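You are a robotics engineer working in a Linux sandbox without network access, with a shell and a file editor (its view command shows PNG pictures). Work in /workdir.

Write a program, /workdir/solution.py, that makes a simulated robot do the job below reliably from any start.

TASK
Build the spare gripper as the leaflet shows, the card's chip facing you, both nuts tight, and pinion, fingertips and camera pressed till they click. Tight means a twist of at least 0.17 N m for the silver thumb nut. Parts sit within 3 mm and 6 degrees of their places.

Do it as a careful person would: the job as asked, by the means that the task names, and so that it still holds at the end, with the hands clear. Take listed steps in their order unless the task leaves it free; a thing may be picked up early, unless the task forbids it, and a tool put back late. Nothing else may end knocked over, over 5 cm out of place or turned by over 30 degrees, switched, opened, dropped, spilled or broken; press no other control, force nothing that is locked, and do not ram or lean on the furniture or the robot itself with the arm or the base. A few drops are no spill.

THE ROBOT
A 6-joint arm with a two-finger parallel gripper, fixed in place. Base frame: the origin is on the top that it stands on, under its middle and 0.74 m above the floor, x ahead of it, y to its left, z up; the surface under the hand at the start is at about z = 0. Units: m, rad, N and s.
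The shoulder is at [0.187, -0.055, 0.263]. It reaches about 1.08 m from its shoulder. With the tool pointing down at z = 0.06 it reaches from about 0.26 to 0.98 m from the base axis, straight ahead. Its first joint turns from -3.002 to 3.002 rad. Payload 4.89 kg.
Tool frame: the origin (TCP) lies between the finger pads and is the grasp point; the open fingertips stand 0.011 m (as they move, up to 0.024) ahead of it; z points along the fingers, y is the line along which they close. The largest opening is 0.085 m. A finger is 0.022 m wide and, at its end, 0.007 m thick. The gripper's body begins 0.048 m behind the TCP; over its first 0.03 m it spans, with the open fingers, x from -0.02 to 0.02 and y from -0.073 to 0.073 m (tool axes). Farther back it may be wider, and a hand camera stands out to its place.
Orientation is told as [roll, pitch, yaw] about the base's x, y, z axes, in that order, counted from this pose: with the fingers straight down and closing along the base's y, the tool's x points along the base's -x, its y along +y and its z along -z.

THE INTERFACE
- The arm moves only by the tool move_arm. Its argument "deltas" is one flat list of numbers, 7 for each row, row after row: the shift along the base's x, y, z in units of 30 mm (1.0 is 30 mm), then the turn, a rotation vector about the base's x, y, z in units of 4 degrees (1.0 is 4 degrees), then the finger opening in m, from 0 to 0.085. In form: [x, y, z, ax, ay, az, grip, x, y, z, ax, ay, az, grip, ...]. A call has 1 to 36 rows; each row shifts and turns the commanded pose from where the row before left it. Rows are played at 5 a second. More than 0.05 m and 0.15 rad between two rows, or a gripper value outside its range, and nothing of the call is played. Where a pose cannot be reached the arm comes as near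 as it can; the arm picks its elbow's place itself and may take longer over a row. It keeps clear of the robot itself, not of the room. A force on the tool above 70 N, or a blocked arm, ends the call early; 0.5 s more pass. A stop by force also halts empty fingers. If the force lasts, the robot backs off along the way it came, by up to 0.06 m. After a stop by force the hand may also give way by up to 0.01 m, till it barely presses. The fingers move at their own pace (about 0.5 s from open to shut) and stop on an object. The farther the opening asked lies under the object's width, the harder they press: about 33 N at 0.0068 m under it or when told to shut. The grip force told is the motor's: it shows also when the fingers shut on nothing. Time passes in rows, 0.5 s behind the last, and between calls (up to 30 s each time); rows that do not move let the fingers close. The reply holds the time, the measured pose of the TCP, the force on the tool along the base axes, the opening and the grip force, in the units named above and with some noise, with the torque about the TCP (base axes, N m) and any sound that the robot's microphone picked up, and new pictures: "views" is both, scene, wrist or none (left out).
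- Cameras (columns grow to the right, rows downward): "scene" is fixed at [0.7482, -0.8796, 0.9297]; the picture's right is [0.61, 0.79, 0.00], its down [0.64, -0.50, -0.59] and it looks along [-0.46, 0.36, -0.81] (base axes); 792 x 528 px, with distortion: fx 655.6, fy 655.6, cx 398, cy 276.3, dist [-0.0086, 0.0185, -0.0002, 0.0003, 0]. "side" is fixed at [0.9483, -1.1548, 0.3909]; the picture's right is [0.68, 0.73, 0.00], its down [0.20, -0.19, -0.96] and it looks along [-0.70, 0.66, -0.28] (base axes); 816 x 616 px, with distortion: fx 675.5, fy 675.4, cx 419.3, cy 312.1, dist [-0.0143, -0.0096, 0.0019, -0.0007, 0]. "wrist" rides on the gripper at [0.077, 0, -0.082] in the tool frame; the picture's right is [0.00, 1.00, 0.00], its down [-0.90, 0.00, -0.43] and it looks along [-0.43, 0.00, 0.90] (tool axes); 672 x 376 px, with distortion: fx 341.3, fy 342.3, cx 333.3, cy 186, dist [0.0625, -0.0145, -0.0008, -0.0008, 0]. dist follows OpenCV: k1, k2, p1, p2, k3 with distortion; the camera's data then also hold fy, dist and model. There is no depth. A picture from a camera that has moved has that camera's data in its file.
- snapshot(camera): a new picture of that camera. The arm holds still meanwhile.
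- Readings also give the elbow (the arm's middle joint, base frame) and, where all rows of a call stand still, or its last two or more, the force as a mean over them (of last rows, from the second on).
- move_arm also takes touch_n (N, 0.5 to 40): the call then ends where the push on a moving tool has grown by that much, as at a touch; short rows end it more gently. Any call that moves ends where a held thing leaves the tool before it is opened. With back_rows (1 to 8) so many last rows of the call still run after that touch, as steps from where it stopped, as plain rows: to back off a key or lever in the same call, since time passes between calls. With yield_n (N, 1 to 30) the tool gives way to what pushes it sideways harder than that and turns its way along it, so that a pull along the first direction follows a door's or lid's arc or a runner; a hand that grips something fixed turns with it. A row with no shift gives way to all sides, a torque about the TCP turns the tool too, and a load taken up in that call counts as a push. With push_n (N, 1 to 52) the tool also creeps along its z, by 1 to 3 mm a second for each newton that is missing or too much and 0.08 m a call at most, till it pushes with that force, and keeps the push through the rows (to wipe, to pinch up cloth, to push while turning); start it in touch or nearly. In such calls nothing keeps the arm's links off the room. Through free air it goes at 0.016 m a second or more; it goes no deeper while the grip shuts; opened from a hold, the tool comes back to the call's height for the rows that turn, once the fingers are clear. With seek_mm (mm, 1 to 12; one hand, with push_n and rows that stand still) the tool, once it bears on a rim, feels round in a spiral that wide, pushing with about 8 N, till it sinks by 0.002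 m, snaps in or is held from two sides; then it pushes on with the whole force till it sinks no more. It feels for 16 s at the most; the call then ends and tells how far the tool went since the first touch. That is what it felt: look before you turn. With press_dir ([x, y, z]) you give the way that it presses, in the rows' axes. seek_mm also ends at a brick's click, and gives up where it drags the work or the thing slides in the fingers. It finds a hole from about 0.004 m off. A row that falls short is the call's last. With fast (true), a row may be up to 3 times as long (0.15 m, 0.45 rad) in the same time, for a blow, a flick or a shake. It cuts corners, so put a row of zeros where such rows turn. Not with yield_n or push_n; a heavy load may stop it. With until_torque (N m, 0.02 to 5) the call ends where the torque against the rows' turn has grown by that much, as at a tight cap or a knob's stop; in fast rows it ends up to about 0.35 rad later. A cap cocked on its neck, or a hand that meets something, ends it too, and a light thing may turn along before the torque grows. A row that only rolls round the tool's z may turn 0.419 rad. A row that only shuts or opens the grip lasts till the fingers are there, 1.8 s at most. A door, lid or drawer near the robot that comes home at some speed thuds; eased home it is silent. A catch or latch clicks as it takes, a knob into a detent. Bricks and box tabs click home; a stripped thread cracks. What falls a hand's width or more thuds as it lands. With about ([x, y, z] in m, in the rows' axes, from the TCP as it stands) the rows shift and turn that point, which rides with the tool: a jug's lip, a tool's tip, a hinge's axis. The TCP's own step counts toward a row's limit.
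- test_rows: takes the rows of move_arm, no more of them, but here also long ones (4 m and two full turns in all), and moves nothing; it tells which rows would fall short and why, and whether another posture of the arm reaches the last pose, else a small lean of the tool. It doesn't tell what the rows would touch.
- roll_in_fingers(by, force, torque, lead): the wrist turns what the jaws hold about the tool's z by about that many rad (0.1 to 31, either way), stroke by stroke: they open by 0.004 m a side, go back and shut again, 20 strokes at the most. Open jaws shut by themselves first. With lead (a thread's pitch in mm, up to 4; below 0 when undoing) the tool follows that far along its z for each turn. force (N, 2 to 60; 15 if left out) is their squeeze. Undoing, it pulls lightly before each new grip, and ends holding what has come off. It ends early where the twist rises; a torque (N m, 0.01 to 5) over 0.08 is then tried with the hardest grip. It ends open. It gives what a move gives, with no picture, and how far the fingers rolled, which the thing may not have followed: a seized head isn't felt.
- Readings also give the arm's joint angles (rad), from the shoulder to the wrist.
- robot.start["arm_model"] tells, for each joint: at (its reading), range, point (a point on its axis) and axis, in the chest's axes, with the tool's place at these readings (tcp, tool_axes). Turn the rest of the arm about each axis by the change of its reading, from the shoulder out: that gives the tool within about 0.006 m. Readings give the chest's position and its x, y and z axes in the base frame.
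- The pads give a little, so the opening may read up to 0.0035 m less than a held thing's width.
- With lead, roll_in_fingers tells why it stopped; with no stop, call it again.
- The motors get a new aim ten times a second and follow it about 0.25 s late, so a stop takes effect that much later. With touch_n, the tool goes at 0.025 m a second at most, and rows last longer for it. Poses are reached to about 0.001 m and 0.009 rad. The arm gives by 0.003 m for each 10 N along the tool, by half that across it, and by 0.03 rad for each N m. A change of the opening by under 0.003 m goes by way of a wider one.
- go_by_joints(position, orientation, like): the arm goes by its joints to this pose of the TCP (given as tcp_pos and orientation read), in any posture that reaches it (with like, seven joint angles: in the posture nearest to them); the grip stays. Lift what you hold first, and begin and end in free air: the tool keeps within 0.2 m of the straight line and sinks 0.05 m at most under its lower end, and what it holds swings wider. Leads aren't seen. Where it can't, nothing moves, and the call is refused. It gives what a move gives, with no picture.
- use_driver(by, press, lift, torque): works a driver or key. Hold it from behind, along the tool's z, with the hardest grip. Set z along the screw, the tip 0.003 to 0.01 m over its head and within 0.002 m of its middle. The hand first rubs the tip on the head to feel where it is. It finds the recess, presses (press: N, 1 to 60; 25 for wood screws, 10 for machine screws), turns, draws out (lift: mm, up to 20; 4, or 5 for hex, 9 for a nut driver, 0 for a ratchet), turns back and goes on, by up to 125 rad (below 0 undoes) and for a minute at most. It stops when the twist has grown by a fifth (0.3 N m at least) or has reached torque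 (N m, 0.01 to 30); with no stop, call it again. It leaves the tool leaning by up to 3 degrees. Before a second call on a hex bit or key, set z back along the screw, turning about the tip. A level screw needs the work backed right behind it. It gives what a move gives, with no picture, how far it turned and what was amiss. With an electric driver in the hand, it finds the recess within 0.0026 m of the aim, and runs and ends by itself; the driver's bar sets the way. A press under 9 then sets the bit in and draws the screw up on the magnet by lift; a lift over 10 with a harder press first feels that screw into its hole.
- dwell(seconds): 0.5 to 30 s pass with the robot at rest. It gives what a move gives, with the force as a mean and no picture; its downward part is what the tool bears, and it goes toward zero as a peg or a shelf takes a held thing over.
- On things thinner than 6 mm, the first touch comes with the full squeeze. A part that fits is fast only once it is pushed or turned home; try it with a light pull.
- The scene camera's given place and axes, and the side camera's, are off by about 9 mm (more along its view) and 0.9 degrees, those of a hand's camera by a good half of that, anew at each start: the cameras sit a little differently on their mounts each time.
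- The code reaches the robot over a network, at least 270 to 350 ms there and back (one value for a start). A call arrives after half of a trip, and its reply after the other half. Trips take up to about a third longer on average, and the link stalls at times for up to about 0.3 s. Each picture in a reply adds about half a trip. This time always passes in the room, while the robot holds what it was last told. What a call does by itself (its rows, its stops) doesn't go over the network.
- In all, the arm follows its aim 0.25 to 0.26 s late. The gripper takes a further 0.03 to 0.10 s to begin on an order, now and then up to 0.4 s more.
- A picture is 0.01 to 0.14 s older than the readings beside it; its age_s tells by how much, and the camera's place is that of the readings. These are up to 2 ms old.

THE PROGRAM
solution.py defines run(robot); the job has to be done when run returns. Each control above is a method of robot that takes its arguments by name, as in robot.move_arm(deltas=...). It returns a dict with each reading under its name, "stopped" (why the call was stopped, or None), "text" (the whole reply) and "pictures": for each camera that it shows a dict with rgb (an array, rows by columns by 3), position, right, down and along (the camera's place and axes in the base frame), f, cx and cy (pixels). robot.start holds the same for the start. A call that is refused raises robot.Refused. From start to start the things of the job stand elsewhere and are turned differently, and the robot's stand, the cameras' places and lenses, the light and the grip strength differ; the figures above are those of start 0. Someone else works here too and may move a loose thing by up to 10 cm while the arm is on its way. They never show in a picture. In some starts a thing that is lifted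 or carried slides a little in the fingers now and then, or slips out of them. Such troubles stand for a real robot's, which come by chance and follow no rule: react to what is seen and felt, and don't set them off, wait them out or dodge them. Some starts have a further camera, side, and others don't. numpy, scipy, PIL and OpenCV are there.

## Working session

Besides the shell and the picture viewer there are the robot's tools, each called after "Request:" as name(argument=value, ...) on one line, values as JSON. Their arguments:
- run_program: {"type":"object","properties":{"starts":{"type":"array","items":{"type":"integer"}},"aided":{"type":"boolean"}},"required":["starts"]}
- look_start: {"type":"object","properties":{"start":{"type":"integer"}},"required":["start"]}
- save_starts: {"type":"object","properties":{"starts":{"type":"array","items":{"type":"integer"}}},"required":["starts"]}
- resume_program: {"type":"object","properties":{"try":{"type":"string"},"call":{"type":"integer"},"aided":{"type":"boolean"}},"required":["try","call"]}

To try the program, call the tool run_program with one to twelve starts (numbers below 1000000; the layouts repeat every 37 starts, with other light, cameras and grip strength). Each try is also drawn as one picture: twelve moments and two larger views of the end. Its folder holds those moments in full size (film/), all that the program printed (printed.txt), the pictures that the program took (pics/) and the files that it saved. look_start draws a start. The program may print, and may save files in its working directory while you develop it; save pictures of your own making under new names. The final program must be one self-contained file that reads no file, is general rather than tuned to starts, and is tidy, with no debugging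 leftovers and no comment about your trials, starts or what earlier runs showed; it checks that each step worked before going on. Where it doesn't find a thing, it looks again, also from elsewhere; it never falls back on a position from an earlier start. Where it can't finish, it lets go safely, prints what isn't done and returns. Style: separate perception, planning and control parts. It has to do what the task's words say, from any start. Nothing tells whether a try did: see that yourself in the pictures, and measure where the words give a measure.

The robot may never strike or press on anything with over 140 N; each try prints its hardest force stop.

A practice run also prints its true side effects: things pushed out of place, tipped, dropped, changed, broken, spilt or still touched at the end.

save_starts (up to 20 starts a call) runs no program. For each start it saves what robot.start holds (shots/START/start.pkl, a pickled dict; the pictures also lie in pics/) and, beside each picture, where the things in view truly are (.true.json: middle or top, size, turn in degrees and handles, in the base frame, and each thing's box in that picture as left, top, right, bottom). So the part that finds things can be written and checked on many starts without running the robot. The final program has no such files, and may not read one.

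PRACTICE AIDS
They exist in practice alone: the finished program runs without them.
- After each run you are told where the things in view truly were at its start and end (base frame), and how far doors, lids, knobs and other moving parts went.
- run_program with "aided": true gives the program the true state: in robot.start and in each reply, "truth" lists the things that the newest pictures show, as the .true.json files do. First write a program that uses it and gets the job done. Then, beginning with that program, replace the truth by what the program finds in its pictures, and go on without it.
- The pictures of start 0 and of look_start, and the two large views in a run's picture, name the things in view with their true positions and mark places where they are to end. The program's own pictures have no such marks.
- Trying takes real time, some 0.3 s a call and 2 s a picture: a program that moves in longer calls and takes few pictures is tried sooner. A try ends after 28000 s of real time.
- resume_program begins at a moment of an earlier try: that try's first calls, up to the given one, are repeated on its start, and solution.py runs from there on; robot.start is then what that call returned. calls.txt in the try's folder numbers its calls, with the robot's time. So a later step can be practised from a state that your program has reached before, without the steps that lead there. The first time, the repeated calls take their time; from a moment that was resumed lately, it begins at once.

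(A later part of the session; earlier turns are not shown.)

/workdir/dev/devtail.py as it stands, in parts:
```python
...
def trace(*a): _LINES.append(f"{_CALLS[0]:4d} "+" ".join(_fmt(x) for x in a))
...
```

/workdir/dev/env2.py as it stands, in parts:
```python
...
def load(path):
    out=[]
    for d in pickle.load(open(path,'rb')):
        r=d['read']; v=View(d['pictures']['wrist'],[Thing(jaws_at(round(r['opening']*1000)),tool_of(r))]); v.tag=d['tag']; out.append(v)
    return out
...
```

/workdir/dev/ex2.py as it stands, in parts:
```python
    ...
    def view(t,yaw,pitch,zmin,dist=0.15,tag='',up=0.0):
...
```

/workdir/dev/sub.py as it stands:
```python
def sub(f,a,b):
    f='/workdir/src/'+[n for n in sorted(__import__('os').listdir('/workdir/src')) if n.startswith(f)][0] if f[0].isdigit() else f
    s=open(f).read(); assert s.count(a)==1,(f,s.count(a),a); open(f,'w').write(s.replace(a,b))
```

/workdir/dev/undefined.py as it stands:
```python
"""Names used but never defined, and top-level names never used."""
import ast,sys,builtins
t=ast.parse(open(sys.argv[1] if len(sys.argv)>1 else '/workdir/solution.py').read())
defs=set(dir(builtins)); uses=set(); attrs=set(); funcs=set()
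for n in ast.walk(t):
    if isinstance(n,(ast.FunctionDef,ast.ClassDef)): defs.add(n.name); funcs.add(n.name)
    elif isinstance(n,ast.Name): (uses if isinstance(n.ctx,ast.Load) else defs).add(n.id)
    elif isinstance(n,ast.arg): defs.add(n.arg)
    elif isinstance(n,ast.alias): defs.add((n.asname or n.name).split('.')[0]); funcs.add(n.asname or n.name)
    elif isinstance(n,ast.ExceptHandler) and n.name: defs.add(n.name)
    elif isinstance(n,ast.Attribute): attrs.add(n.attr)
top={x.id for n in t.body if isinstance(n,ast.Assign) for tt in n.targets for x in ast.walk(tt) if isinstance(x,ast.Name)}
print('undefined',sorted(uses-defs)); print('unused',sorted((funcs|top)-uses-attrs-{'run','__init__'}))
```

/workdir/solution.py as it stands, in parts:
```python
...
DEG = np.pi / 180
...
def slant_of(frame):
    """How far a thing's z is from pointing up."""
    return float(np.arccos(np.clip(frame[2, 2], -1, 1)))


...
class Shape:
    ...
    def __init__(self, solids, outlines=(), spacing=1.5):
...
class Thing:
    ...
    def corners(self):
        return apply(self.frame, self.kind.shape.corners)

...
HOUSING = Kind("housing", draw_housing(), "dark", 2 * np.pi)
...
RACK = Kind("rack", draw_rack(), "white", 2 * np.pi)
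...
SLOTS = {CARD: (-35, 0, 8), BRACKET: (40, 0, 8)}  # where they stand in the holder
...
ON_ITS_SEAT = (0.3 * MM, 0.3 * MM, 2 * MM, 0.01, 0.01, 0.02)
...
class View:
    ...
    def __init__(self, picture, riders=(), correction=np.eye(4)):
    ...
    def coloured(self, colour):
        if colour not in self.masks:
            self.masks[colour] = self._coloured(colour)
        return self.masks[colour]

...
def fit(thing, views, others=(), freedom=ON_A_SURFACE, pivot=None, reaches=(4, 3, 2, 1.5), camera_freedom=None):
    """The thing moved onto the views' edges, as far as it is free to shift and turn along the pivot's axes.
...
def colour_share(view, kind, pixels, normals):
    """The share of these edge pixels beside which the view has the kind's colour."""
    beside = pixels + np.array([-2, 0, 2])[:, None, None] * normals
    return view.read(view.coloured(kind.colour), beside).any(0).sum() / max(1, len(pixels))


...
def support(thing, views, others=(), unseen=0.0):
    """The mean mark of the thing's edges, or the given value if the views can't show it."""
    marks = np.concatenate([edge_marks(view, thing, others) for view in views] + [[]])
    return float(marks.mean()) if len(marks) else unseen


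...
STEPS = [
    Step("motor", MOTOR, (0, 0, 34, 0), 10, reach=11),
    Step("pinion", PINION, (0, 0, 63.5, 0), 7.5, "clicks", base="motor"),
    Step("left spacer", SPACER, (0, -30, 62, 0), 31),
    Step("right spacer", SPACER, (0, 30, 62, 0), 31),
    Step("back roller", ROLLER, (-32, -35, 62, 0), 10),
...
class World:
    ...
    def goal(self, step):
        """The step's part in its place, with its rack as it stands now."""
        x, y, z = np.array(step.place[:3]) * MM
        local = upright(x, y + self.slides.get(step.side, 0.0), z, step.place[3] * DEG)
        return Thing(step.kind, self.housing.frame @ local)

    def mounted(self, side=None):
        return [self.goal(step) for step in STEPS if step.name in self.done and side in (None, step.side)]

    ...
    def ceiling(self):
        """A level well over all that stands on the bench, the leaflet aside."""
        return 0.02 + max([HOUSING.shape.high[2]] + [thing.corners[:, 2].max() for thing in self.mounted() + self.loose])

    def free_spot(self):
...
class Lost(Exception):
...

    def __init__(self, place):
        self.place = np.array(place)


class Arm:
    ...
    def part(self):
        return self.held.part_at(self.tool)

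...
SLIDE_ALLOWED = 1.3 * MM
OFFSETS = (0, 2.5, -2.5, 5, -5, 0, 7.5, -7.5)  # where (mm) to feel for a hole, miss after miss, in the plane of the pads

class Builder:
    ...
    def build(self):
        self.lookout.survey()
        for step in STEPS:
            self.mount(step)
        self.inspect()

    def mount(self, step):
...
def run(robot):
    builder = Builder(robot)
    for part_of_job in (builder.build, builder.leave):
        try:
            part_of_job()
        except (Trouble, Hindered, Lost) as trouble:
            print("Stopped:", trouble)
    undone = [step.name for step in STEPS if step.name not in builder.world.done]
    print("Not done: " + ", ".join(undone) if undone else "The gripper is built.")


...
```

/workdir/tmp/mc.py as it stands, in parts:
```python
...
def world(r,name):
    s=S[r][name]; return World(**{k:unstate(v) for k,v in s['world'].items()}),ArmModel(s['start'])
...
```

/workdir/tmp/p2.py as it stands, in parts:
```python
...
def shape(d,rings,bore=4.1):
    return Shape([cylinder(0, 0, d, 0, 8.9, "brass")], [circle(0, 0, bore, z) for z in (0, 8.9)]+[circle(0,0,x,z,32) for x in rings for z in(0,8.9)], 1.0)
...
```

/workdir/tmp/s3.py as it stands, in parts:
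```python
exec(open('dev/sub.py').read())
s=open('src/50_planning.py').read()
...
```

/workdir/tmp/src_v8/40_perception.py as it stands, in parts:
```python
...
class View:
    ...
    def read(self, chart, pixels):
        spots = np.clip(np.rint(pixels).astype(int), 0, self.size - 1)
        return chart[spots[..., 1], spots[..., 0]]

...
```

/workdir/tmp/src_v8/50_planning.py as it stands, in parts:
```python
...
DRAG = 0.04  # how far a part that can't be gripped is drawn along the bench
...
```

```bash
cd /workdir && sed -n 260,620p src/40_perception.py
```

```text
def edge_matches(view, thing, pixels, normals):
    """From 0 to 1 for each of these pixels of the thing's edges: how well the view bears out that edge."""
    offsets, weights = nearest_edges(view, pixels, normals, 3.0)
    near = np.exp(-0.5 * (offsets / max(0.8, 0.45 * MM * view.scale_at(thing.middle))) ** 2)
    return near * (view.edginess(pixels, normals) > 0.1) * (weights > 0)


def edge_marks(view, thing, others):
    """From 0 to 1 for each edge point that the view should show: how well it bears out that edge and the colour."""
    points, pixels, normals = visible_edges(view, thing, thing.apart_from(others))
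    if len(points) < min(30, 0.15 * len(thing.kind.shape.edge_points)):
        return np.zeros(0)
    colour = min(1.0, colour_share(view, thing.kind, pixels, normals) / thing.kind.tinted)
    return colour * edge_matches(view, thing, pixels, normals)


def support(thing, views, others=(), unseen=0.0):
    """The mean mark of the thing's edges, or the given value if the views can't show it."""
    marks = np.concatenate([edge_marks(view, thing, others) for view in views] + [[]])
    return float(marks.mean()) if len(marks) else unseen


def likeliest(guesses, views, others=()):
    """Of several poses of one thing, the one that accounts for the most edges and claims the fewest in vain."""
    return max(guesses, key=lambda guess: sum((edge_marks(view, guess, others) - 0.4).sum() for view in views))


def refit(part, views, others):
    """A loose part, fitted as freely as it can move where it is: flat on the bench, or leaning in a slot."""
    if part.kind not in SLOTS or slant_of(part.frame) > 20 * DEG:
        return fit(part, views, others)
    frames = [part.frame @ pose(turn=(lean * DEG, 0, 0)) for lean in (0, -5, 5)]
    return likeliest([fit(part.at(frame), views, others, IN_A_SLOT, frame) for frame in frames], views, others)


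def direction_of(vectors):
    """The number of the edge chart for edges across these directions in a picture."""
    return np.rint(np.arctan2(vectors[..., 1], vectors[..., 0]) * DIRECTIONS / np.pi).astype(int) % DIRECTIONS


@lru_cache(maxsize=None)
def sketch(shape, toward):
    """A few of the edges that are seen from a rough direction: their points, and points a step along them."""
    eye = shape.middle + 0.3 * unit(np.array(toward, float))
    points, tangents = shape.edges(eye)
    order = np.random.default_rng(0).permutation(len(points))[:300]
    order = order[norm(np.cross(tangents[order], unit(eye - points[order]))) > 0.3]
    order = order[~shape.hides(points[order], eye)][:80]
    return np.stack([points[order], points[order] + tangents[order] * MM])


@dataclass
class Zone:
    """A round patch of the bench."""
    middle: np.ndarray
    radius: float

    def holds(self, points):
        return norm(points[..., :2] - self.middle[:2]) < self.radius


def suggestions(view, kind, rest, zone, free, count):
    """Poses with the given rest, in the zone and at free pixels, where the view has the kind's colour and edges."""
    shape = kind.shape
    main = max((solid for solid in shape.solids if solid.colour == kind.colour),
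               key=lambda solid: np.ptp(solid.corners[:, :2], axis=0).prod())
    anchor = apply(rest, main.corners.mean(0))
    centred = shifted(rest, -anchor)
    scale = view.scale_at(view.points_at(view.centre, anchor[2])[0])
    seeds = free & grown(view.coloured(kind.colour), (8 if kind is CARD else 3) * MM * scale)
    if kind.colour in ("silver", "white"):
        seeds &= grown(view.steepness > 5 * view.grain, 7 * MM * scale)
    seeds = np.argwhere(seeds[::2, ::2])[:, ::-1] * 2
    seeds = seeds[zone.holds(view.points_at(seeds, anchor[2]))] if len(seeds) else seeds
    period = kind.period if abs(rest[2, 2]) > 0.99 else 2 * np.pi
    turn = min(12 * DEG, 3.0 / (scale * norm(apply(centred, shape.corners)[:, :2]).max()))
    yaws = np.linspace(0, period, int(period / turn) + 1, endpoint=False)
    turned = [upright(0, 0, 0, yaw) @ centred for yaw in yaws]
    charts = padded(view.edge_charts * grown(view.bench, 15))
    strides = np.array([1, charts.shape[2]])
    tiles = (seeds // 56) @ (1, 1000)
    found = []
    for tile in np.unique(tiles):
        spots = seeds[tiles == tile]
        middle = spots.mean(0)
        place = view.points_at(middle, anchor[2])[0]
        for yaw, frame in zip(yaws, turned):
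            toward = np.rint(5 * unit(view.eye - place) @ frame[:3, :3]).astype(int)
            pixels, further = view.pixels_of(apply(frame, sketch(shape, tuple(toward))) + place)
            offsets = np.clip(np.rint(pixels - middle).astype(int), -BORDER, BORDER) @ strides
            offsets += direction_of((further - pixels) @ ACROSS) * charts[0].size
            marks = charts.take(((spots + BORDER) @ strides)[:, None] + offsets).mean(1)
            found += [(marks[i], spots[i], yaw) for i in np.argsort(-marks)[:3 if period else 60]]
    chosen = []
    for mark, spot, yaw in sorted(found, key=lambda entry: -entry[0]):
        if mark < 0.1 or len(chosen) == count:
            break
        if all(norm(spot - other) > 8 * MM * scale or abs(wrap(yaw - other_yaw, period or 1)) > 0.5
               for other, other_yaw in chosen):
            chosen.append((spot, yaw))
    return [Thing(kind, upright(*view.points_at(spot, anchor[2])[0], yaw) @ centred) for spot, yaw in chosen]


def overlap(first, second):
    """Whether two things would take up the same room."""
    distance = norm(first.middle - second.middle)
    if not 7 * MM < distance < first.kind.shape.radius + second.kind.shape.radius:
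        return distance <= 7 * MM
    for one, other in ((first, second), (second, first)):
        shape = one.kind.shape
        probes = np.vstack([shape.edge_points] + [solid.corners.mean(0) for solid in shape.solids])
        if other.distance(apply(one.frame, probes)).min() < -2 * MM:
            return True
    return False


def detect(kind, views, known, zone, count=1, rests=(np.eye(4),), least=0.5):
    """Up to so many things of a kind that lie flat on the bench, clear of the known ones; the surest first."""
    rated = []
    for view in views:
        free = view.bench & ~view.silhouette(view.riders + known)
        for guess in (guess for rest in rests for guess in suggestions(view, kind, rest, zone, free, 2 * count + 2)):
            if any(norm(guess.middle - thing.middle) < 3 * MM and norm(turn_between(guess.frame, thing.frame)) < 0.2
                   for _, thing in rated):
                continue
            thing = fit(guess, [view], known, reaches=(4, 2))
            if support(thing, [view], known) > 0.7 * least:
                thing = fit(thing, views, known, reaches=(3, 2, 1.5))
                rated.append((support(thing, views, known), thing))
    left = [thing for mark, thing in sorted(rated, key=lambda entry: -entry[0])
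            if mark > least and not any(overlap(thing, other) for other in known if other.kind is not LEAFLET)]
    found = []
    while left and len(found) < count:
        found.append(likeliest([thing for thing in left if overlap(thing, left[0])], views, known))
        left = [thing for thing in left[1:] if not overlap(thing, found[-1])]
    return found


def stray_charts(view, kind, known, blur):
    """The view's edge charts, blurred, without what the known things or a texture account for."""
    explained = np.zeros(view.edge_charts.shape, bool)
    for thing in known:
        _, pixels, normals = visible_edges(view, thing, known)
        columns, rows = np.rint(pixels).astype(int).T
        explained[(direction_of(normals) + np.array([[-1], [0], [1]])) % DIRECTIONS, rows, columns] = True
    weights = np.float32(0.3 + 0.7 * grown(view.coloured(kind.colour), 2)) * ~grown(view.silhouette(view.riders), 3)
    charts = np.stack([cv2.GaussianBlur(chart ** 2 * weights * ~grown(mask, 3), (0, 0), blur)
                       for chart, mask in zip(view.edge_charts, explained)])
    charts = np.maximum(0, charts - np.median(charts, axis=0))
    return charts / (charts + np.float32(0.3 / blur))


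def perches(shape, known, zone, pitch):
    """The points of a grid at which the shape's centre can be when it rests on the bench or the known things."""
    across = np.arange(-zone.radius, zone.radius, pitch)
    columns = zone.middle[:2] + np.array(list(itertools.product(across, across)))
    columns, depth, found = columns[zone.holds(columns)], -shape.distance(shape.centre[None])[0], []
    for level in np.arange(0, 0.13, pitch):
        points, room = np.c_[columns, np.full(len(columns), level)], np.full(len(columns), level)
        for thing in known:
            near = norm(points - thing.middle) < thing.kind.shape.radius + shape.radius
            room[near] = np.minimum(room[near], thing.distance(points[near]))
        found.append(points[(room > depth - pitch) & (room < 0.8 * shape.radius)])
    return np.vstack(found)


def marks_of_turns(view, charts, kind, centres):
    """How well a view's padded charts match the kind, for each of these neighbouring centres and each of its turns."""
    middle, strides = centres.mean(0), np.array([1, charts.shape[2]])
    towards = np.rint(5 * unit(view.eye - middle) @ kind.turns).astype(int)
    points = np.array([np.resize(sketch(kind.shape, tuple(toward)).swapaxes(0, 1), (48, 2, 3)) for toward in towards])
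    turned = (points - kind.shape.centre) @ kind.turns.swapaxes(1, 2)[:, None]
    pixels, further = np.moveaxis(view.pixels_of(turned + middle) - view.pixels_of(middle), 2, 0)
    offsets = np.clip(np.rint(pixels).astype(int), -BORDER, BORDER) @ strides
    offsets += direction_of((further - pixels) @ ACROSS) * charts[0].size
    spots = (np.clip(np.rint(view.pixels_of(centres)).astype(int), 0, view.size - 1) + BORDER) @ strides
    return np.sqrt(sum(charts.take(spots[:, None] + column) for column in offsets.T))


def askew_suggestions(kind, views, known, zone, count):
    """Poses, turned anyhow, at which the views together have stray edges like the kind's."""
    shape = kind.shape
    pitch = np.clip(0.1 * shape.radius, 2 * MM, 4 * MM)
    centres = perches(shape, known, zone, pitch)
    scale = np.mean([view.scale_at(centres.mean(0)) for view in views])
    charts, density = [], 0
    for view in views:
        chart, pixels = stray_charts(view, kind, known, 0.7 * pitch * scale), view.pixels_of(centres)
        around = cv2.GaussianBlur(chart.sum(0), (0, 0), 0.5 * shape.radius * scale)
        density = density + np.sqrt(view.read(around, pixels) * view.holds(pixels))
        charts.append(padded(chart))
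    centres = centres[np.argsort(-density)[:MOST_POSES // len(kind.turns)]]
    tiles, found = np.floor(centres / 0.04) @ (1, 100, 10000), []
    for spots in (centres[tiles == tile] for tile in np.unique(tiles)):
        marks = sum(marks_of_turns(view, chart, kind, spots) for view, chart in zip(views, charts))
        found += [(marks[i, j], spots[i], kind.turns[j])
                  for i, j in zip(*np.unravel_index(np.argsort(-marks, None)[:400], marks.shape))]
    probes, chosen = shape.corners * ((1, 1, 1) if kind.period else (0, 0, 1)), []
    for _, centre, turn in sorted(found, key=lambda entry: -entry[0]):
        thing = Thing(kind, pose(centre - turn @ shape.centre))
        thing.frame[:3, :3] = turn
        if thing.corners[:, 2].min() > -2 * pitch and all(
                norm(apply(thing.frame - other.frame, probes)).max() > 3 * pitch for other in chosen):
            chosen.append(thing)
        if len(chosen) == count:
            break
    return chosen


def detect_askew(kind, views, known, zone, count=1):
    """Up to so many things of a kind, turned anyhow, on or against the known ones; the surest first."""
    left, found = [], []
    for guess in askew_suggestions(kind, views, known, zone, 50) if len(views) > 1 else ():
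        thing = fit(guess, views, known, ANYHOW, reaches=(8, 6, 4, 4, 3, 3, 2, 1.5))
        points = apply(thing.frame, kind.shape.sparse_points)
        gap = min([points[:, 2].min()] + [other.distance(points).min() for other in known])
        is_seen = sum(support(thing, [view], known) > 0.3 for view in views) > 1
        if -7 * MM < gap < 4 * MM and is_seen and support(thing, views, known) > 0.45:
            left.append(thing)
    while left and len(found) < count:
        found.append(likeliest(left, views, known))
        left = [thing for thing in left if not overlap(thing, found[-1])]
    return found


def find_leaflet(views, housing):
    """A list of the leaflet, found by the line along which a large pale sheet meets the bench; or of none."""
    rim = []
    for view in views:
        outlines = cv2.findContours(view.coloured("paper").astype(np.uint8), cv2.RETR_EXTERNAL, cv2.CHAIN_APPROX_NONE)[0]
        for outline in outlines:
            pixels = outline[:, 0][view.holds(outline[:, 0])]
            if cv2.contourArea(cv2.convexHull(outline)) > 8000 and len(pixels):
                rim.append(view.points_at(pixels[::2], 0.0)[:, :2])
    if not rim:
        return []
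    rim = np.vstack(rim) - housing.frame[:2, 3]
    best = (0, None)
    for yaw in yaw_of(housing.frame) + np.arange(-60, 60, 0.5) * DEG:
        ahead, along = (rim @ upright(0, 0, 0, yaw)[:2, :2]).T
        counts, bounds = np.histogram(ahead, np.arange(-0.6, -0.05, 2 * MM))
        counts = counts[1:] + counts[:-1]
        front = np.flatnonzero(counts > 0.6 * counts.max())[-1:]
        if len(front) and counts[front[0]] > best[0]:
            edge = bounds[front[0] + 1]
            ends = np.percentile(along[abs(ahead - edge) < 2 * MM], (1, 99))
            best = (counts[front[0]], upright(*housing.frame[:3, 3], yaw) @ pose((edge, ends.mean(), 0)))
    return [fit(Thing(LEAFLET, best[1]), views, reaches=(6, 4, 3))] if best[0] > 60 else []


def filled_holder(holder, views, known):
    """The holder, the right way round, with the card and the bracket that stand in it."""
    ways = []
    for yaw in (0, np.pi):
        turned = fit(holder.at(holder.frame @ upright(0, 0, 0, yaw)), views, known)
        ways.append([turned] + [refit(in_slot(turned, kind), views, known + [turned]) for kind in SLOTS])
    return max(ways, key=lambda way: sum(support(thing, views, known + way) for thing in way))


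def greenness(view, card, level, others):
    """How green the view shows the card's middle at a level (mm) over its foot; nan if it is hidden there."""
    grid = itertools.product((-4, -2, 0, 2, 4), (0,), (level - 2.5, level, level + 2.5))
    points = apply(card.frame, np.array(list(grid)) * MM)
    pixels = view.pixels_of(points)
    seen = view.holds(pixels)
    for other in card.apart_from(others) + view.riders:
        local = inverse(other.frame)
        seen &= ~other.kind.shape.hides(apply(local, points), apply(local, view.eye), MM)
    return -np.median(view.read(view.tints, pixels[seen])[:, 0]) if seen.sum() > 4 else np.nan


def chip_is_opposite(card, views, others=()):
    """Whether the views show that the card's chip is on the other side than its pose has it."""
    votes = 0.0
    for view in views:
        middle, top = (greenness(view, card, level, others) for level in (23, 38))
        frontal = unit(apply(inverse(card.frame), view.eye) - CARD.shape.middle)[1]
        if np.isfinite(middle + top) and abs(frontal) > 0.3:
            votes += frontal if middle < 0.5 * top else -frontal
    return votes > 0


def righted(part, views, others):
    """A fallen part, with the end for its foot that the views bear out; the card's foot has the contacts."""
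    over = part.at(part.frame @ pose((0, 0, part.kind.shape.high[2]), (0, np.pi, 0)))
    if part.kind is TIP:
        return likeliest([fit(way, views, others, reaches=(2,)) for way in (part, over)], views, others)
    if part.kind is not CARD:
        return part
    if np.nansum([greenness(view, part, 5, others) - greenness(view, over, 5, others) for view in views]) > 0:
        part = over
    return part.at(part.frame @ upright(0, 0, 0, np.pi)) if chip_is_opposite(part, views, others) else part


def find_on_seat(goal, depth, views, others):
    """A part on its pin or in its socket, however far down it has gone."""
    guesses = [goal.at(raised(goal.frame, lift)) for lift in np.arange(0, depth + 4 * MM, 4 * MM)]
    return likeliest([fit(guess, views, others, ON_ITS_SEAT) for guess in guesses], views, others)


def slid_guesses(part, views, pivot, count):
    """The slides and swings about the pivot, in the plane of the pads, at which most views have the part's edges."""
    view = views[0]
    toward = np.rint(5 * unit(view.eye - part.middle) @ part.frame[:3, :3]).astype(int)
    points = apply(inverse(pivot) @ part.frame, sketch(part.kind.shape, tuple(toward)))
    slides = np.array(list(itertools.product(np.arange(-8, 8.1, 0.8), (0,), np.arange(-6, 18.1, 1.0)))) * MM
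    swings = np.arange(-20, 21, 2) * DEG
    marks = []
    for swing in swings:
        swung = apply(pose(turn=(0, swing, 0)), points)
        pixels, further = view.pixels_of(apply(pivot, swung[:, None] + slides[:, None]))
        edginess = np.median([other.edginess(pixels, (further - pixels) @ ACROSS) for other in views], axis=0)
        likelihoods = 1 - 0.004 * abs(swing) / DEG - 0.005 * norm(slides) / MM
        marks.append((edginess * ~view.read(view.riders_rim, pixels)).mean(1) * likelihoods)
    chosen = []
    for index in np.argsort(-np.ravel(marks))[:400]:
        moved = pose(slides[index % len(slides)], (0, swings[index // len(slides)], 0))
        if all(norm(apply(moved - other, points[0])).max() > 3 * MM for other in chosen):
            chosen.append(moved)
    return [pivot @ moved for moved in chosen[:count]]


def evidence_for(part, views):
    """The length of a held part's edges that most views bear out, the length they should show, and the colour share.

    Edges in line count once, and those along the jaws' outline not at all.
    """
    view = views[0]
    _, pixels, normals = visible_edges(view, part)
    own = ~view.read(view.riders_rim, pixels)
    if not own.any():
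        return 0.0, 1.0, 0.0
    pixels, normals, step = pixels[own], normals[own], part.kind.shape.spacing * view.scale_at(part.middle)
    lengths = 1 / np.maximum(0, 1 - cdist(pixels, pixels) / step).sum(1)
    matches = np.median([edge_matches(other, part, pixels, normals) for other in views], axis=0)
    return matches @ lengths, lengths.sum(), np.mean([colour_share(other, part.kind, pixels, normals) for other in views])


def find_slid(part, views, pivot):
    """A held part, if it has clearly slid or swung about the pivot between the pads. Else None.

    All is in the tool's frame, where the part stands still from view to view while its background shifts.
    """
    guesses = [fit(part, views, (), HELD_FAST, pivot, (2, 1.5))]
    guesses += [fit(part.at(moved @ inverse(pivot) @ part.frame), views, (), BETWEEN_THE_PADS, moved, (3, 2, 1.5))
                for moved in [pivot] + slid_guesses(part, views, pivot, 6)]
    borne_out, shown, colours = np.transpose([evidence_for(guess, views) for guess in guesses])
    sight = unit(part.middle - views[0].eye)
    doubts = np.array([0.01 * abs((guess.middle - part.middle) @ sight) / MM
                       + 0.006 * norm(turn_between(part.frame, guess.frame)) / DEG for guess in guesses])
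    merits = (borne_out - 0.4 * shown) / shown[0] - doubts - (colours < colours[0] - 0.25)
    best = np.argmax(merits)
    aside = norm(np.cross(unit(part.corners - views[0].eye), guesses[best].corners - part.corners)).max()
    is_clear = merits[best] > merits[0] + 0.08 and borne_out[best] > max(0.4 * shown[best], 1.1 * borne_out[0])
    return guesses[best] if is_clear and aside > 2 * MM else None
```

```bash
cd /workdir && cat > tmp/t1.py <<'E'
import re,glob,pickle,numpy as np
np.set_printoptions(precision=0,suppress=True)
for d in sorted(glob.glob('/workdir/runs/0*')):
    if d.split('/')[-1][:3] not in sys.argv[1:] if (sys:=__import__('sys')) else 0: continue
    try: L=open(d+'/trace.txt').read().split('\n')
    except OSError: continue
    R=None; held=None; n=0
    for i,l in enumerate(L):
        m=re.match(r' *(\d+) +(.*)',l)
        if not m: continue
        c,t=int(m[1]),m[2]
        if ' pick ' in t: name=t.split(' pick')[0]; src=np.array(list(map(float,re.findall(r'-?\d+\.\d+',t)[:3])))
        if t.startswith('closed') and float(t.split()[1])>3: held=c; n+=1
        if t.startswith(('touch','DROP')): held=None
        if t.startswith('LOST') and held:
            R=R or dict(pickle.load(open(d+'/dev.pkl','rb'))['replies'])
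            ex=next((x for x in L[i:] if 'examine' in x and '[[[' in x),'')
            p=np.array(R[c]['tcp_pos'])*1000
            if not any('BENCH' in x for x in L[max(0,i-3):i]): print(d[-11:],name,'dt %.1f'%(R[c]['time']-R[held]['time']),'calls',c-held,'from',src[:2],'tool',p,'->',ex[ex.find('[[['):][2:60])
            held=None
E
python3 tmp/t1.py 020 021 027 028 029 030 031 025 026
```

```text
020_start11 right end stop dt 4.3 calls 1 from [ 417. -235.] tool [ 418. -236.  139.] -> [448.5 -267.7 6.6] [-0.00 0.00 1.0] 0.92]]
/020_start6 left fingertip dt 9.5 calls 3 from [ 306. -272.] tool [ 286. -433.  199.] -> 
021_start18 left end stop dt 12.0 calls 3 from [ 477. -285.] tool [ 299. -537.  123.] -> [355.2 -507.8 6.6] [-0.00 -0.00 1.0] 0.86]]
021_start18 left end stop dt 11.3 calls 3 from [ 352. -161.] tool [ 322. -308.  101.] -> [367.7 -270.9 6.6] [-0.00 -0.00 1.0] 0.88]]
/021_start7 left spacer dt 10.4 calls 3 from [ 465. -809.] tool [ 344. -629.   62.] -> [402.6 -717.9 5.7] [-0.00 0.00 1.0] 0.86]]
026_start25 card dt 2.2 calls 1 from [ 465. -310.] tool [ 476. -309.   26.] -> [464.6 -310.6 1.5] [0.00 -1.0 -0.00] 0.84]]
026_start25 card dt 2.1 calls 1 from [ 430. -569.] tool [ 423. -557.   26.] -> [430.4 -569.4 1.5] [-0.00 -1.0 0.00] 0.89]]
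026_start25 card dt 2.1 calls 1 from [ 430. -569.] tool [ 438. -583.   26.] -> [430.5 -569.5 1.5] [-0.00 -1.0 0.00] 0.87]]
027_start41 pinion dt 2.8 calls 1 from [ 332. -751.] tool [ 333. -748.   57.] -> [328.8 -743.6 4.4] [0.00 -0.00 1.0] 0.57]]
027_start47 motor dt 10.5 calls 3 from [ 355. -536.] tool [ 304. -509.  125.] -> [306.5 -610.1 12.1] [-1.0 0.00 0.00] 0.53]]
027_start54 cover dt 11.9 calls 3 from [ 348. -686.] tool [ 287. -533.  126.] -> 
028_start43 cover dt 3.0 calls 1 from [ 328. -688.] tool [ 328. -686.   56.] -> [328.6 -687.8 3.9] [0.00 0.00 1.0] 0.91]]
028_start43 camera dt 11.7 calls 3 from [ 180. -246.] tool [ 230. -333.  141.] -> [193.3 -269.3 14.5] [0.00 0.00 1.0] 0.70]]
028_start46 motor dt 3.3 calls 1 from [ 438. -632.] tool [ 438. -630.   74.] -> [327.2 -663.6 3.8] [-0.00 -0.00 1.0] 0.76]]
028_start48 motor dt 3.0 calls 1 from [ 419. -609.] tool [ 418. -609.   73.] -> [422.4 -607.3 18.1] [-0.00 -0.00 1.0] 0.81]]
028_start48 pinion dt 11.2 calls 4 from [ 424. -689.] tool [ 427. -683.   70.] -> [423.1 -691.0 4.4] [-0.00 0.00 1.0] 0.55]]
030_start82 motor dt 3.4 calls 1 from [ 432. -510.] tool [ 432. -511.   73.] -> [431.8 -510.7 18.2] [-0.00 -0.00 1.0] 0.84]]
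030_start82 back roller dt 9.2 calls 3 from [ 290. -874.] tool [ 249. -675.   61.] -> [280.4 -733.4 4.2] [-0.00 0.00 1.0] 0.74]]
030_start84 right finger dt 2.9 calls 1 from [ 305. -392.] tool [ 343. -423.   68.] -> [302.1 -372.7 9.8] [-0.00 -1.0 -0.00] 0.84]]
031_start52 cover dt 3.3 calls 1 from [ 319. -690.] tool [ 319. -690.   56.] -> [320.6 -689.0 3.8] [-0.00 0.00 1.0] 0.94]]
031_start59 left spacer dt 3.3 calls 1 from [ 324. -762.] tool [ 321. -760.   61.] -> [249.0 -700.0 15.3] [0.00 0.00 1.0] 0.73]]
031_start60 pinion dt 10.4 calls 3 from [ 433. -696.] tool [ 309. -540.  116.] -> [355.5 -608.1 4.5] [0.00 0.00 1.0] 0.58]]
031_start60 right fingertip dt 9.8 calls 3 from [ 364. -298.] tool [ 288. -409.  184.] -> [319.9 -362.9 11.6] [0.00 -0.00 1.0] 0.56]]
```

```bash
cd /workdir && cat > tmp/s4.py <<'E'
exec(open('dev/sub.py').read())
sub('70','''        for step in STEPS:
            if support(fit(world.goal(step), views, things, ON_ITS_SEAT), views, things, unseen=1.0) < 0.15:
                world.done.remove(step.name)
''','''        for step in (step for step in STEPS if step.kind is not RACK):  # a rack is hidden, but its finger stands on it
            if support(fit(world.goal(step), views, things, ON_ITS_SEAT), views, things, unseen=1.0) < 0.25:
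                world.done.remove(step.name)
''')
sub('70','''        except (Trouble, Hindered, Lost) as trouble:
            print("Stopped:", trouble)
''','''        except Exception as trouble:  # whatever has gone wrong, the hand is to let go and get clear
            trace(__import__("traceback").format_exc())  # DEV
            print("Stopped:", trouble)
''')
sub('60','''    def __init__(self, place):
        self.place''','''    def __init__(self, place):
        super().__init__("a part has gone astray")
        self.place''')
sub('40','if part.kind not in SLOTS or slant_of(part.frame) > 20 * DEG:','if part.kind not in SLOTS or not part.is_upright:')
sub('40','''        outlines = cv2.findContours(view.coloured("paper").astype(np.uint8), cv2.RETR_EXTERNAL, cv2.CHAIN_APPROX_NONE)[0]
        for outline in outlines:
''','''        paper = view.coloured("paper").astype(np.uint8)
        for outline in cv2.findContours(paper, cv2.RETR_EXTERNAL, cv2.CHAIN_APPROX_NONE)[0]:
''')
sub('40','''    return matches @ lengths, lengths.sum(), np.mean([colour_share(other, part.kind, pixels, normals) for other in views])
''','''    colour = np.mean([colour_share(other, part.kind, pixels, normals) for other in views])
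    return matches @ lengths, lengths.sum(), colour
''')
sub('50','''        return 0.02 + max([HOUSING.shape.high[2]] + [thing.corners[:, 2].max() for thing in self.mounted() + self.loose])
''','''        tops = [thing.corners[:, 2].max() for thing in self.mounted() + self.loose]
        return 0.02 + max([HOUSING.shape.high[2]] + tops)
''')
sub('70','''OFFSETS = (0, 2.5, -2.5, 5, -5, 0, 7.5, -7.5)  # where (mm) to feel for a hole, miss after miss, in the plane of the pads''','''OFFSETS = (0, 2.5, -2.5, 5, -5, 0, 7.5, -7.5)  # where (mm) along the pads to feel for a hole, miss after miss''')
E
python3 tmp/s4.py; python3 dev/build.py final; awk 'length>120{print FILENAME": "FNR": "$0}' solution.py; wc -l solution.py; python3 dev/undefined.py; cat dev/build.py; python3 -m pyflakes solution.py 2>&1 | head; python3 -m pycodestyle --max-line-length=120 solution.py 2>&1 | head
```

```text
2473 solution.py
undefined []
unused []
"""build.py final | dev [run_dir step_name] [-x experiment.py]"""
import sys,glob,pickle,re
a=sys.argv[1:]
src=''.join(open(f).read() for f in sorted(glob.glob('/workdir/src/*.py')))
if a[0]=='final':
    src=''.join(l for l in src.splitlines(True) if not l.rstrip().endswith('# DEV'))
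else:
    src+=open('/workdir/dev/devtail.py').read()
    if '-x' in a:
        i=a.index('-x'); src+=open(a[i+1]).read()+'\n_EXPERIMENT=experiment\n'; a=a[:i]
    if len(a)>1:
        st=pickle.load(open(a[1]+'/dev.pkl','rb'))['states'][a[2]]; src+=f'\n_RESUME={st!r}\n'; print('resume at call',st['call'])
compile(src,'solution.py','exec'); open('/workdir/solution.py','w').write(src)
python3.13: No module named pyflakes
python3.13: No module named pycodestyle
```

```bash
cd /workdir && python3 dev/build.py dev && cat > dev/digest.sh <<'E'
#!/bin/bash
# digest.sh RUNNUMBER
for d in runs/$1_start*; do echo "== $d $(grep -c ' seek ' $d/trace.txt) seeks; $(tail -1 $d/trace.txt | cut -c1-60)"; grep -E "DROP|LOST|SLID|HINDER|examine|ASKEW|REVIEW|BENCH|DRAG|PRESS|FAILED|by sight|leant|limit|SECOND|pop|thud|crack|Error|turned round|harder|in holder" $d/trace.txt | cut -c1-${2:-170}; done
E
chmod +x dev/digest.sh
```

```text
(no output)
```

Request:
run_program(starts=[69,70,71,72,73,74])

```text
start 69: the program ran to its end; ended at 1668 s after 476 calls; force stops 0; side effects: none; picture: runs/032_start69/film.png
truly, at the start (base frame, m): gear motor middle [0.407, -0.629, 0.019], turned 73.0 degrees; teal cover plate middle [0.331, -0.72, 0.004], turned 84.0 degrees; blue spacer middle [0.321, -0.857, 0.006], turned 82.0 degrees; steel roller middle [0.233, -0.858, 0.005], turned 99.0 degrees; red end stop middle [0.393, -0.19, 0.007], turned 122.0 degrees; toothed rack middle [0.258, -0.757, 0.016], turned 91.0 degrees; orange finger middle [0.28, -0.362, 0.037], turned 68.0 degrees; blue spacer middle [0.389, -0.717, 0.006], turned 83.0 degrees; steel roller middle [0.426, -0.894, 0.005], turned 55.0 degrees; red end stop middle [0.298, -0.132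, 0.007], turned 71.0 degrees; toothed rack middle [0.163, -0.658, 0.016], turned 99.0 degrees; orange finger middle [0.238, -0.253, 0.037], turned 107.0 degrees; green circuit card middle [0.174, -0.344, 0.031], turned 111.0 degrees; camera bracket middle [0.145, -0.275, 0.045], turned 111.0 degrees; brass pinion middle [0.469, -0.728, 0.005], turned 99.0 degrees; rubber fingertip middle [0.345, -0.342, 0.012], turned 79.0 degrees
truly, at the end (base frame, m): gear motor middle [0.27, -0.49, 0.053], turned 72.0 degrees; teal cover plate middle [0.271, -0.49, 0.078], turned 90.0 degrees; blue spacer middle [0.27, -0.52, 0.068], turned 68.0 degrees; steel roller middle [0.238, -0.525, 0.067], turned 144.0 degrees; red end stop middle [0.27, -0.577, 0.069], turned 76.0 degrees; toothed rack middle [0.276, -0.499, 0.078], turned 90.0 degrees; orange finger middle [0.27, -0.428, 0.114], turned -89.0 degrees; blue spacer middle [0.271, -0.46, 0.068], turned 22.0 degrees; steel roller middle [0.302, -0.455, 0.067], turned 11.0 degrees; red end stop middle [0.27, -0.403, 0.069], turned 57.0 degrees; toothed rack middle [0.264, -0.481, 0.078], turned -90.0 degrees; orange finger middle [0.271, -0.551, 0.114], turned 90.0 degrees; green circuit card middle [0.217, -0.49, 0.057], turned 90.0 degrees; camera bracket middle [0.326, -0.49, 0.07], turned 90.0 degrees; brass pinion middle [0.27, -0.49, 0.068], turned 97.0 degrees; rubber fingertip middle [0.27, -0.544, 0.149], turned 90.0 degrees
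The gripper is built.

start 70: the program ran to its end; ended at 1757 s after 498 calls; force stops 0; side effects: none; picture: runs/032_start70/film.png
truly, at the start (base frame, m): gear motor middle [0.439, -0.608, 0.019], turned 102.0 degrees; teal cover plate middle [0.369, -0.601, 0.004], turned 93.0 degrees; blue spacer middle [0.283, -0.664, 0.006], turned 116.0 degrees; steel roller middle [0.328, -0.754, 0.005], turned 88.0 degrees; red end stop middle [0.354, -0.229, 0.007], turned 122.0 degrees; toothed rack middle [0.245, -0.783, 0.016], turned 81.0 degrees; orange finger middle [0.177, -0.401, 0.037], turned 89.0 degrees; blue spacer middle [0.424, -0.891, 0.006], turned 62.0 degrees; steel roller middle [0.468, -0.762, 0.005], turned 125.0 degrees; red end stop middle [0.43, -0.17, 0.007], turned 58.0 degrees; toothed rack middle [0.169, -0.741, 0.016], turned 93.0 degrees; orange finger middle [0.251, -0.219, 0.037], turned 90.0 degrees; green circuit card middle [0.163, -0.301, 0.031], turned 78.0 degrees; camera bracket middle [0.178, -0.227, 0.045], turned 78.0 degrees; brass pinion middle [0.408, -0.744, 0.005], turned 57.0 degrees; rubber fingertip middle [0.45, -0.386, 0.012], turned 71.0 degrees
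truly, at the end (base frame, m): gear motor middle [0.27, -0.49, 0.053], turned 87.0 degrees; teal cover plate middle [0.269, -0.491, 0.078], turned 90.0 degrees; blue spacer middle [0.27, -0.52, 0.068], turned 102.0 degrees; steel roller middle [0.302, -0.455, 0.067], turned 118.0 degrees; red end stop middle [0.27, -0.577, 0.069], turned 93.0 degrees; toothed rack middle [0.276, -0.5, 0.078], turned 90.0 degrees; orange finger middle [0.271, -0.551, 0.114], turned 90.0 degrees; blue spacer middle [0.27, -0.46, 0.068], turned 44.0 degrees; steel roller middle [0.238, -0.525, 0.067], turned 154.0 degrees; red end stop middle [0.27, -0.403, 0.069], turned 28.0 degrees; toothed rack middle [0.264, -0.48, 0.078], turned -91.0 degrees; orange finger middle [0.271, -0.428, 0.114], turned -89.0 degrees; green circuit card middle [0.217, -0.49, 0.057], turned 90.0 degrees; camera bracket middle [0.326, -0.49, 0.07], turned 90.0 degrees; brass pinion middle [0.27, -0.49, 0.068], turned 59.0 degrees; rubber fingertip middle [0.271, -0.435, 0.149], turned 90.0 degrees
The gripper is built.

start 71: the program ran to its end; ended at 2198 s after 595 calls; force stops 0; side effects: none; picture: runs/032_start71/film.png
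truly, at the start (base frame, m): gear motor middle [0.415, -0.628, 0.019], turned 105.0 degrees; teal cover plate middle [0.334, -0.648, 0.004], turned 66.0 degrees; blue spacer middle [0.443, -0.769, 0.006], turned 97.0 degrees; steel roller middle [0.356, -0.839, 0.005], turned 88.0 degrees; red end stop middle [0.371, -0.262, 0.007], turned 53.0 degrees; toothed rack middle [0.234, -0.733, 0.016], turned 94.0 degrees; orange finger middle [0.3, -0.37, 0.037], turned 101.0 degrees; blue spacer middle [0.37, -0.881, 0.006], turned 79.0 degrees; steel roller middle [0.414, -0.883, 0.005], turned 96.0 degrees; red end stop middle [0.482, -0.15, 0.007], turned 88.0 degrees; toothed rack middle [0.176, -0.648, 0.016], turned 92.0 degrees; orange finger middle [0.374, -0.366, 0.037], turned 95.0 degrees; green circuit card middle [0.196, -0.322, 0.031], turned 89.0 degrees; camera bracket middle [0.197, -0.246, 0.045], turned 89.0 degrees; brass pinion middle [0.436, -0.723, 0.005], turned 122.0 degrees; rubber fingertip middle [0.367, -0.31, 0.012], turned 123.0 degrees
truly, at the end (base frame, m): gear motor middle [0.27, -0.49, 0.053], turned 105.0 degrees; teal cover plate middle [0.27, -0.49, 0.078], turned -90.0 degrees; blue spacer middle [0.271, -0.52, 0.068], turned 81.0 degrees; steel roller middle [0.238, -0.525, 0.067], turned 119.0 degrees; red end stop middle [0.27, -0.577, 0.069], turned 23.0 degrees; toothed rack middle [0.276, -0.5, 0.078], turned 90.0 degrees; orange finger middle [0.271, -0.429, 0.114], turned -90.0 degrees; blue spacer middle [0.27, -0.461, 0.068], turned 79.0 degrees; steel roller middle [0.302, -0.455, 0.067], turned 126.0 degrees; red end stop middle [0.27, -0.403, 0.069], turned 27.0 degrees; toothed rack middle [0.264, -0.481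, 0.078], turned -90.0 degrees; orange finger middle [0.269, -0.552, 0.114], turned 90.0 degrees; green circuit card middle [0.217, -0.49, 0.057], turned 90.0 degrees; camera bracket middle [0.326, -0.49, 0.07], turned 90.0 degrees; brass pinion middle [0.27, -0.49, 0.068], turned 124.0 degrees; rubber fingertip middle [0.27, -0.436, 0.149], turned -90.0 degrees
The gripper is built.

start 72: the program ran to its end; ended at 1992 s after 555 calls; force stops 0; side effects: none; picture: runs/032_start72/film.png
truly, at the start (base frame, m): gear motor middle [0.37, -0.528, 0.019], turned 109.0 degrees; teal cover plate middle [0.315, -0.684, 0.004], turned 79.0 degrees; blue spacer middle [0.354, -0.818, 0.006], turned 106.0 degrees; steel roller middle [0.372, -0.772, 0.005], turned 74.0 degrees; red end stop middle [0.468, -0.237, 0.007], turned 125.0 degrees; toothed rack middle [0.236, -0.749, 0.016], turned 90.0 degrees; orange finger middle [0.338, -0.371, 0.037], turned 122.0 degrees; blue spacer middle [0.443, -0.772, 0.006], turned 108.0 degrees; steel roller middle [0.307, -0.907, 0.005], turned 110.0 degrees; red end stop middle [0.374, -0.096, 0.007], turned 63.0 degrees; toothed rack middle [0.162, -0.791, 0.016], turned 70.0 degrees; orange finger middle [0.27, -0.211, 0.037], turned 96.0 degrees; green circuit card middle [0.19, -0.279, 0.031], turned 80.0 degrees; camera bracket middle [0.202, -0.205, 0.045], turned 80.0 degrees; brass pinion middle [0.297, -0.807, 0.005], turned 111.0 degrees; rubber fingertip middle [0.275, -0.356, 0.012], turned 55.0 degrees
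truly, at the end (base frame, m): gear motor middle [0.27, -0.49, 0.053], turned 94.0 degrees; teal cover plate middle [0.271, -0.491, 0.078], turned 90.0 degrees; blue spacer middle [0.27, -0.46, 0.068], turned 91.0 degrees; steel roller middle [0.238, -0.525, 0.067], turned 104.0 degrees; red end stop middle [0.27, -0.577, 0.069], turned 80.0 degrees; toothed rack middle [0.276, -0.5, 0.078], turned 90.0 degrees; orange finger middle [0.27, -0.552, 0.114], turned 90.0 degrees; blue spacer middle [0.269, -0.52, 0.068], turned 93.0 degrees; steel roller middle [0.302, -0.455, 0.067], turned -88.0 degrees; red end stop middle [0.27, -0.403, 0.069], turned 32.0 degrees; toothed rack middle [0.264, -0.481, 0.078], turned -90.0 degrees; orange finger middle [0.27, -0.429, 0.114], turned -90.0 degrees; green circuit card middle [0.217, -0.49, 0.057], turned 90.0 degrees; camera bracket middle [0.326, -0.49, 0.07], turned 90.0 degrees; brass pinion middle [0.27, -0.49, 0.068], turned 79.0 degrees; rubber fingertip middle [0.27, -0.436, 0.149], turned 89.0 degrees
The gripper is built.

start 73: the program ran to its end; ended at 1721 s after 490 calls; force stops 0; side effects: none; picture: runs/032_start73/film.png
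truly, at the start (base frame, m): gear motor middle [0.405, -0.547, 0.019], turned 59.0 degrees; teal cover plate middle [0.324, -0.703, 0.004], turned 100.0 degrees; blue spacer middle [0.383, -0.85, 0.006], turned 50.0 degrees; steel roller middle [0.452, -0.788, 0.005], turned 86.0 degrees; red end stop middle [0.343, -0.191, 0.007], turned 113.0 degrees; toothed rack middle [0.226, -0.738, 0.016], turned 89.0 degrees; orange finger middle [0.175, -0.44, 0.037], turned 94.0 degrees; blue spacer middle [0.348, -0.794, 0.006], turned 92.0 degrees; steel roller middle [0.213, -0.894, 0.005], turned 116.0 degrees; red end stop middle [0.362, -0.139, 0.007], turned 119.0 degrees; toothed rack middle [0.161, -0.787, 0.016], turned 92.0 degrees; orange finger middle [0.297, -0.288, 0.037], turned 110.0 degrees; green circuit card middle [0.194, -0.352, 0.031], turned 84.0 degrees; camera bracket middle [0.201, -0.277, 0.045], turned 84.0 degrees; brass pinion middle [0.467, -0.682, 0.005], turned 98.0 degrees; rubber fingertip middle [0.444, -0.37, 0.012], turned 87.0 degrees
truly, at the end (base frame, m): gear motor middle [0.269, -0.49, 0.053], turned 59.0 degrees; teal cover plate middle [0.27, -0.49, 0.078], turned 90.0 degrees; blue spacer middle [0.27, -0.52, 0.068], turned 36.0 degrees; steel roller middle [0.301, -0.455, 0.067], turned 116.0 degrees; red end stop middle [0.269, -0.577, 0.069], turned 81.0 degrees; toothed rack middle [0.276, -0.5, 0.078], turned 90.0 degrees; orange finger middle [0.27, -0.429, 0.114], turned -90.0 degrees; blue spacer middle [0.269, -0.46, 0.068], turned 77.0 degrees; steel roller middle [0.237, -0.525, 0.067], turned 161.0 degrees; red end stop middle [0.269, -0.403, 0.069], turned 89.0 degrees; toothed rack middle [0.264, -0.481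, 0.078], turned -90.0 degrees; orange finger middle [0.27, -0.552, 0.114], turned 90.0 degrees; green circuit card middle [0.216, -0.49, 0.057], turned 90.0 degrees; camera bracket middle [0.325, -0.49, 0.07], turned 90.0 degrees; brass pinion middle [0.269, -0.49, 0.068], turned 99.0 degrees; rubber fingertip middle [0.27, -0.436, 0.149], turned 90.0 degrees
The gripper is built.

start 74: the program ran to its end; ended at 1940 s after 508 calls; force stops 0; side effects: none; picture: runs/032_start74/film.png
truly, at the start (base frame, m): gear motor middle [0.4, -0.624, 0.019], turned 101.0 degrees; teal cover plate middle [0.326, -0.708, 0.004], turned 76.0 degrees; blue spacer middle [0.398, -0.806, 0.006], turned 69.0 degrees; steel roller middle [0.398, -0.729, 0.005], turned 72.0 degrees; red end stop middle [0.342, -0.256, 0.007], turned 122.0 degrees; toothed rack middle [0.244, -0.773, 0.016], turned 92.0 degrees; orange finger middle [0.234, -0.367, 0.037], turned 110.0 degrees; blue spacer middle [0.327, -0.914, 0.006], turned 125.0 degrees; steel roller middle [0.213, -0.923, 0.005], turned 83.0 degrees; red end stop middle [0.468, -0.097, 0.007], turned 65.0 degrees; toothed rack middle [0.184, -0.716, 0.016], turned 92.0 degrees; orange finger middle [0.221, -0.27, 0.037], turned 55.0 degrees; green circuit card middle [0.162, -0.387, 0.031], turned 94.0 degrees; camera bracket middle [0.156, -0.312, 0.045], turned 94.0 degrees; brass pinion middle [0.457, -0.709, 0.005], turned 104.0 degrees; rubber fingertip middle [0.405, -0.306, 0.012], turned 91.0 degrees
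truly, at the end (base frame, m): gear motor middle [0.27, -0.49, 0.053], turned 85.0 degrees; teal cover plate middle [0.27, -0.49, 0.078], turned 90.0 degrees; blue spacer middle [0.271, -0.52, 0.068], turned 54.0 degrees; steel roller middle [0.238, -0.525, 0.067], turned 102.0 degrees; red end stop middle [0.27, -0.403, 0.069], turned 77.0 degrees; toothed rack middle [0.276, -0.5, 0.078], turned 90.0 degrees; orange finger middle [0.271, -0.552, 0.114], turned 90.0 degrees; blue spacer middle [0.271, -0.46, 0.068], turned 109.0 degrees; steel roller middle [0.302, -0.455, 0.067], turned 126.0 degrees; red end stop middle [0.27, -0.577, 0.069], turned 6.0 degrees; toothed rack middle [0.264, -0.48, 0.078], turned -90.0 degrees; orange finger middle [0.27, -0.428, 0.114], turned -90.0 degrees; green circuit card middle [0.217, -0.49, 0.057], turned 90.0 degrees; camera bracket middle [0.326, -0.49, 0.07], turned 90.0 degrees; brass pinion middle [0.27, -0.49, 0.068], turned 104.0 degrees; rubber fingertip middle [0.27, -0.435, 0.149], turned 90.0 degrees
The gripper is built.
```

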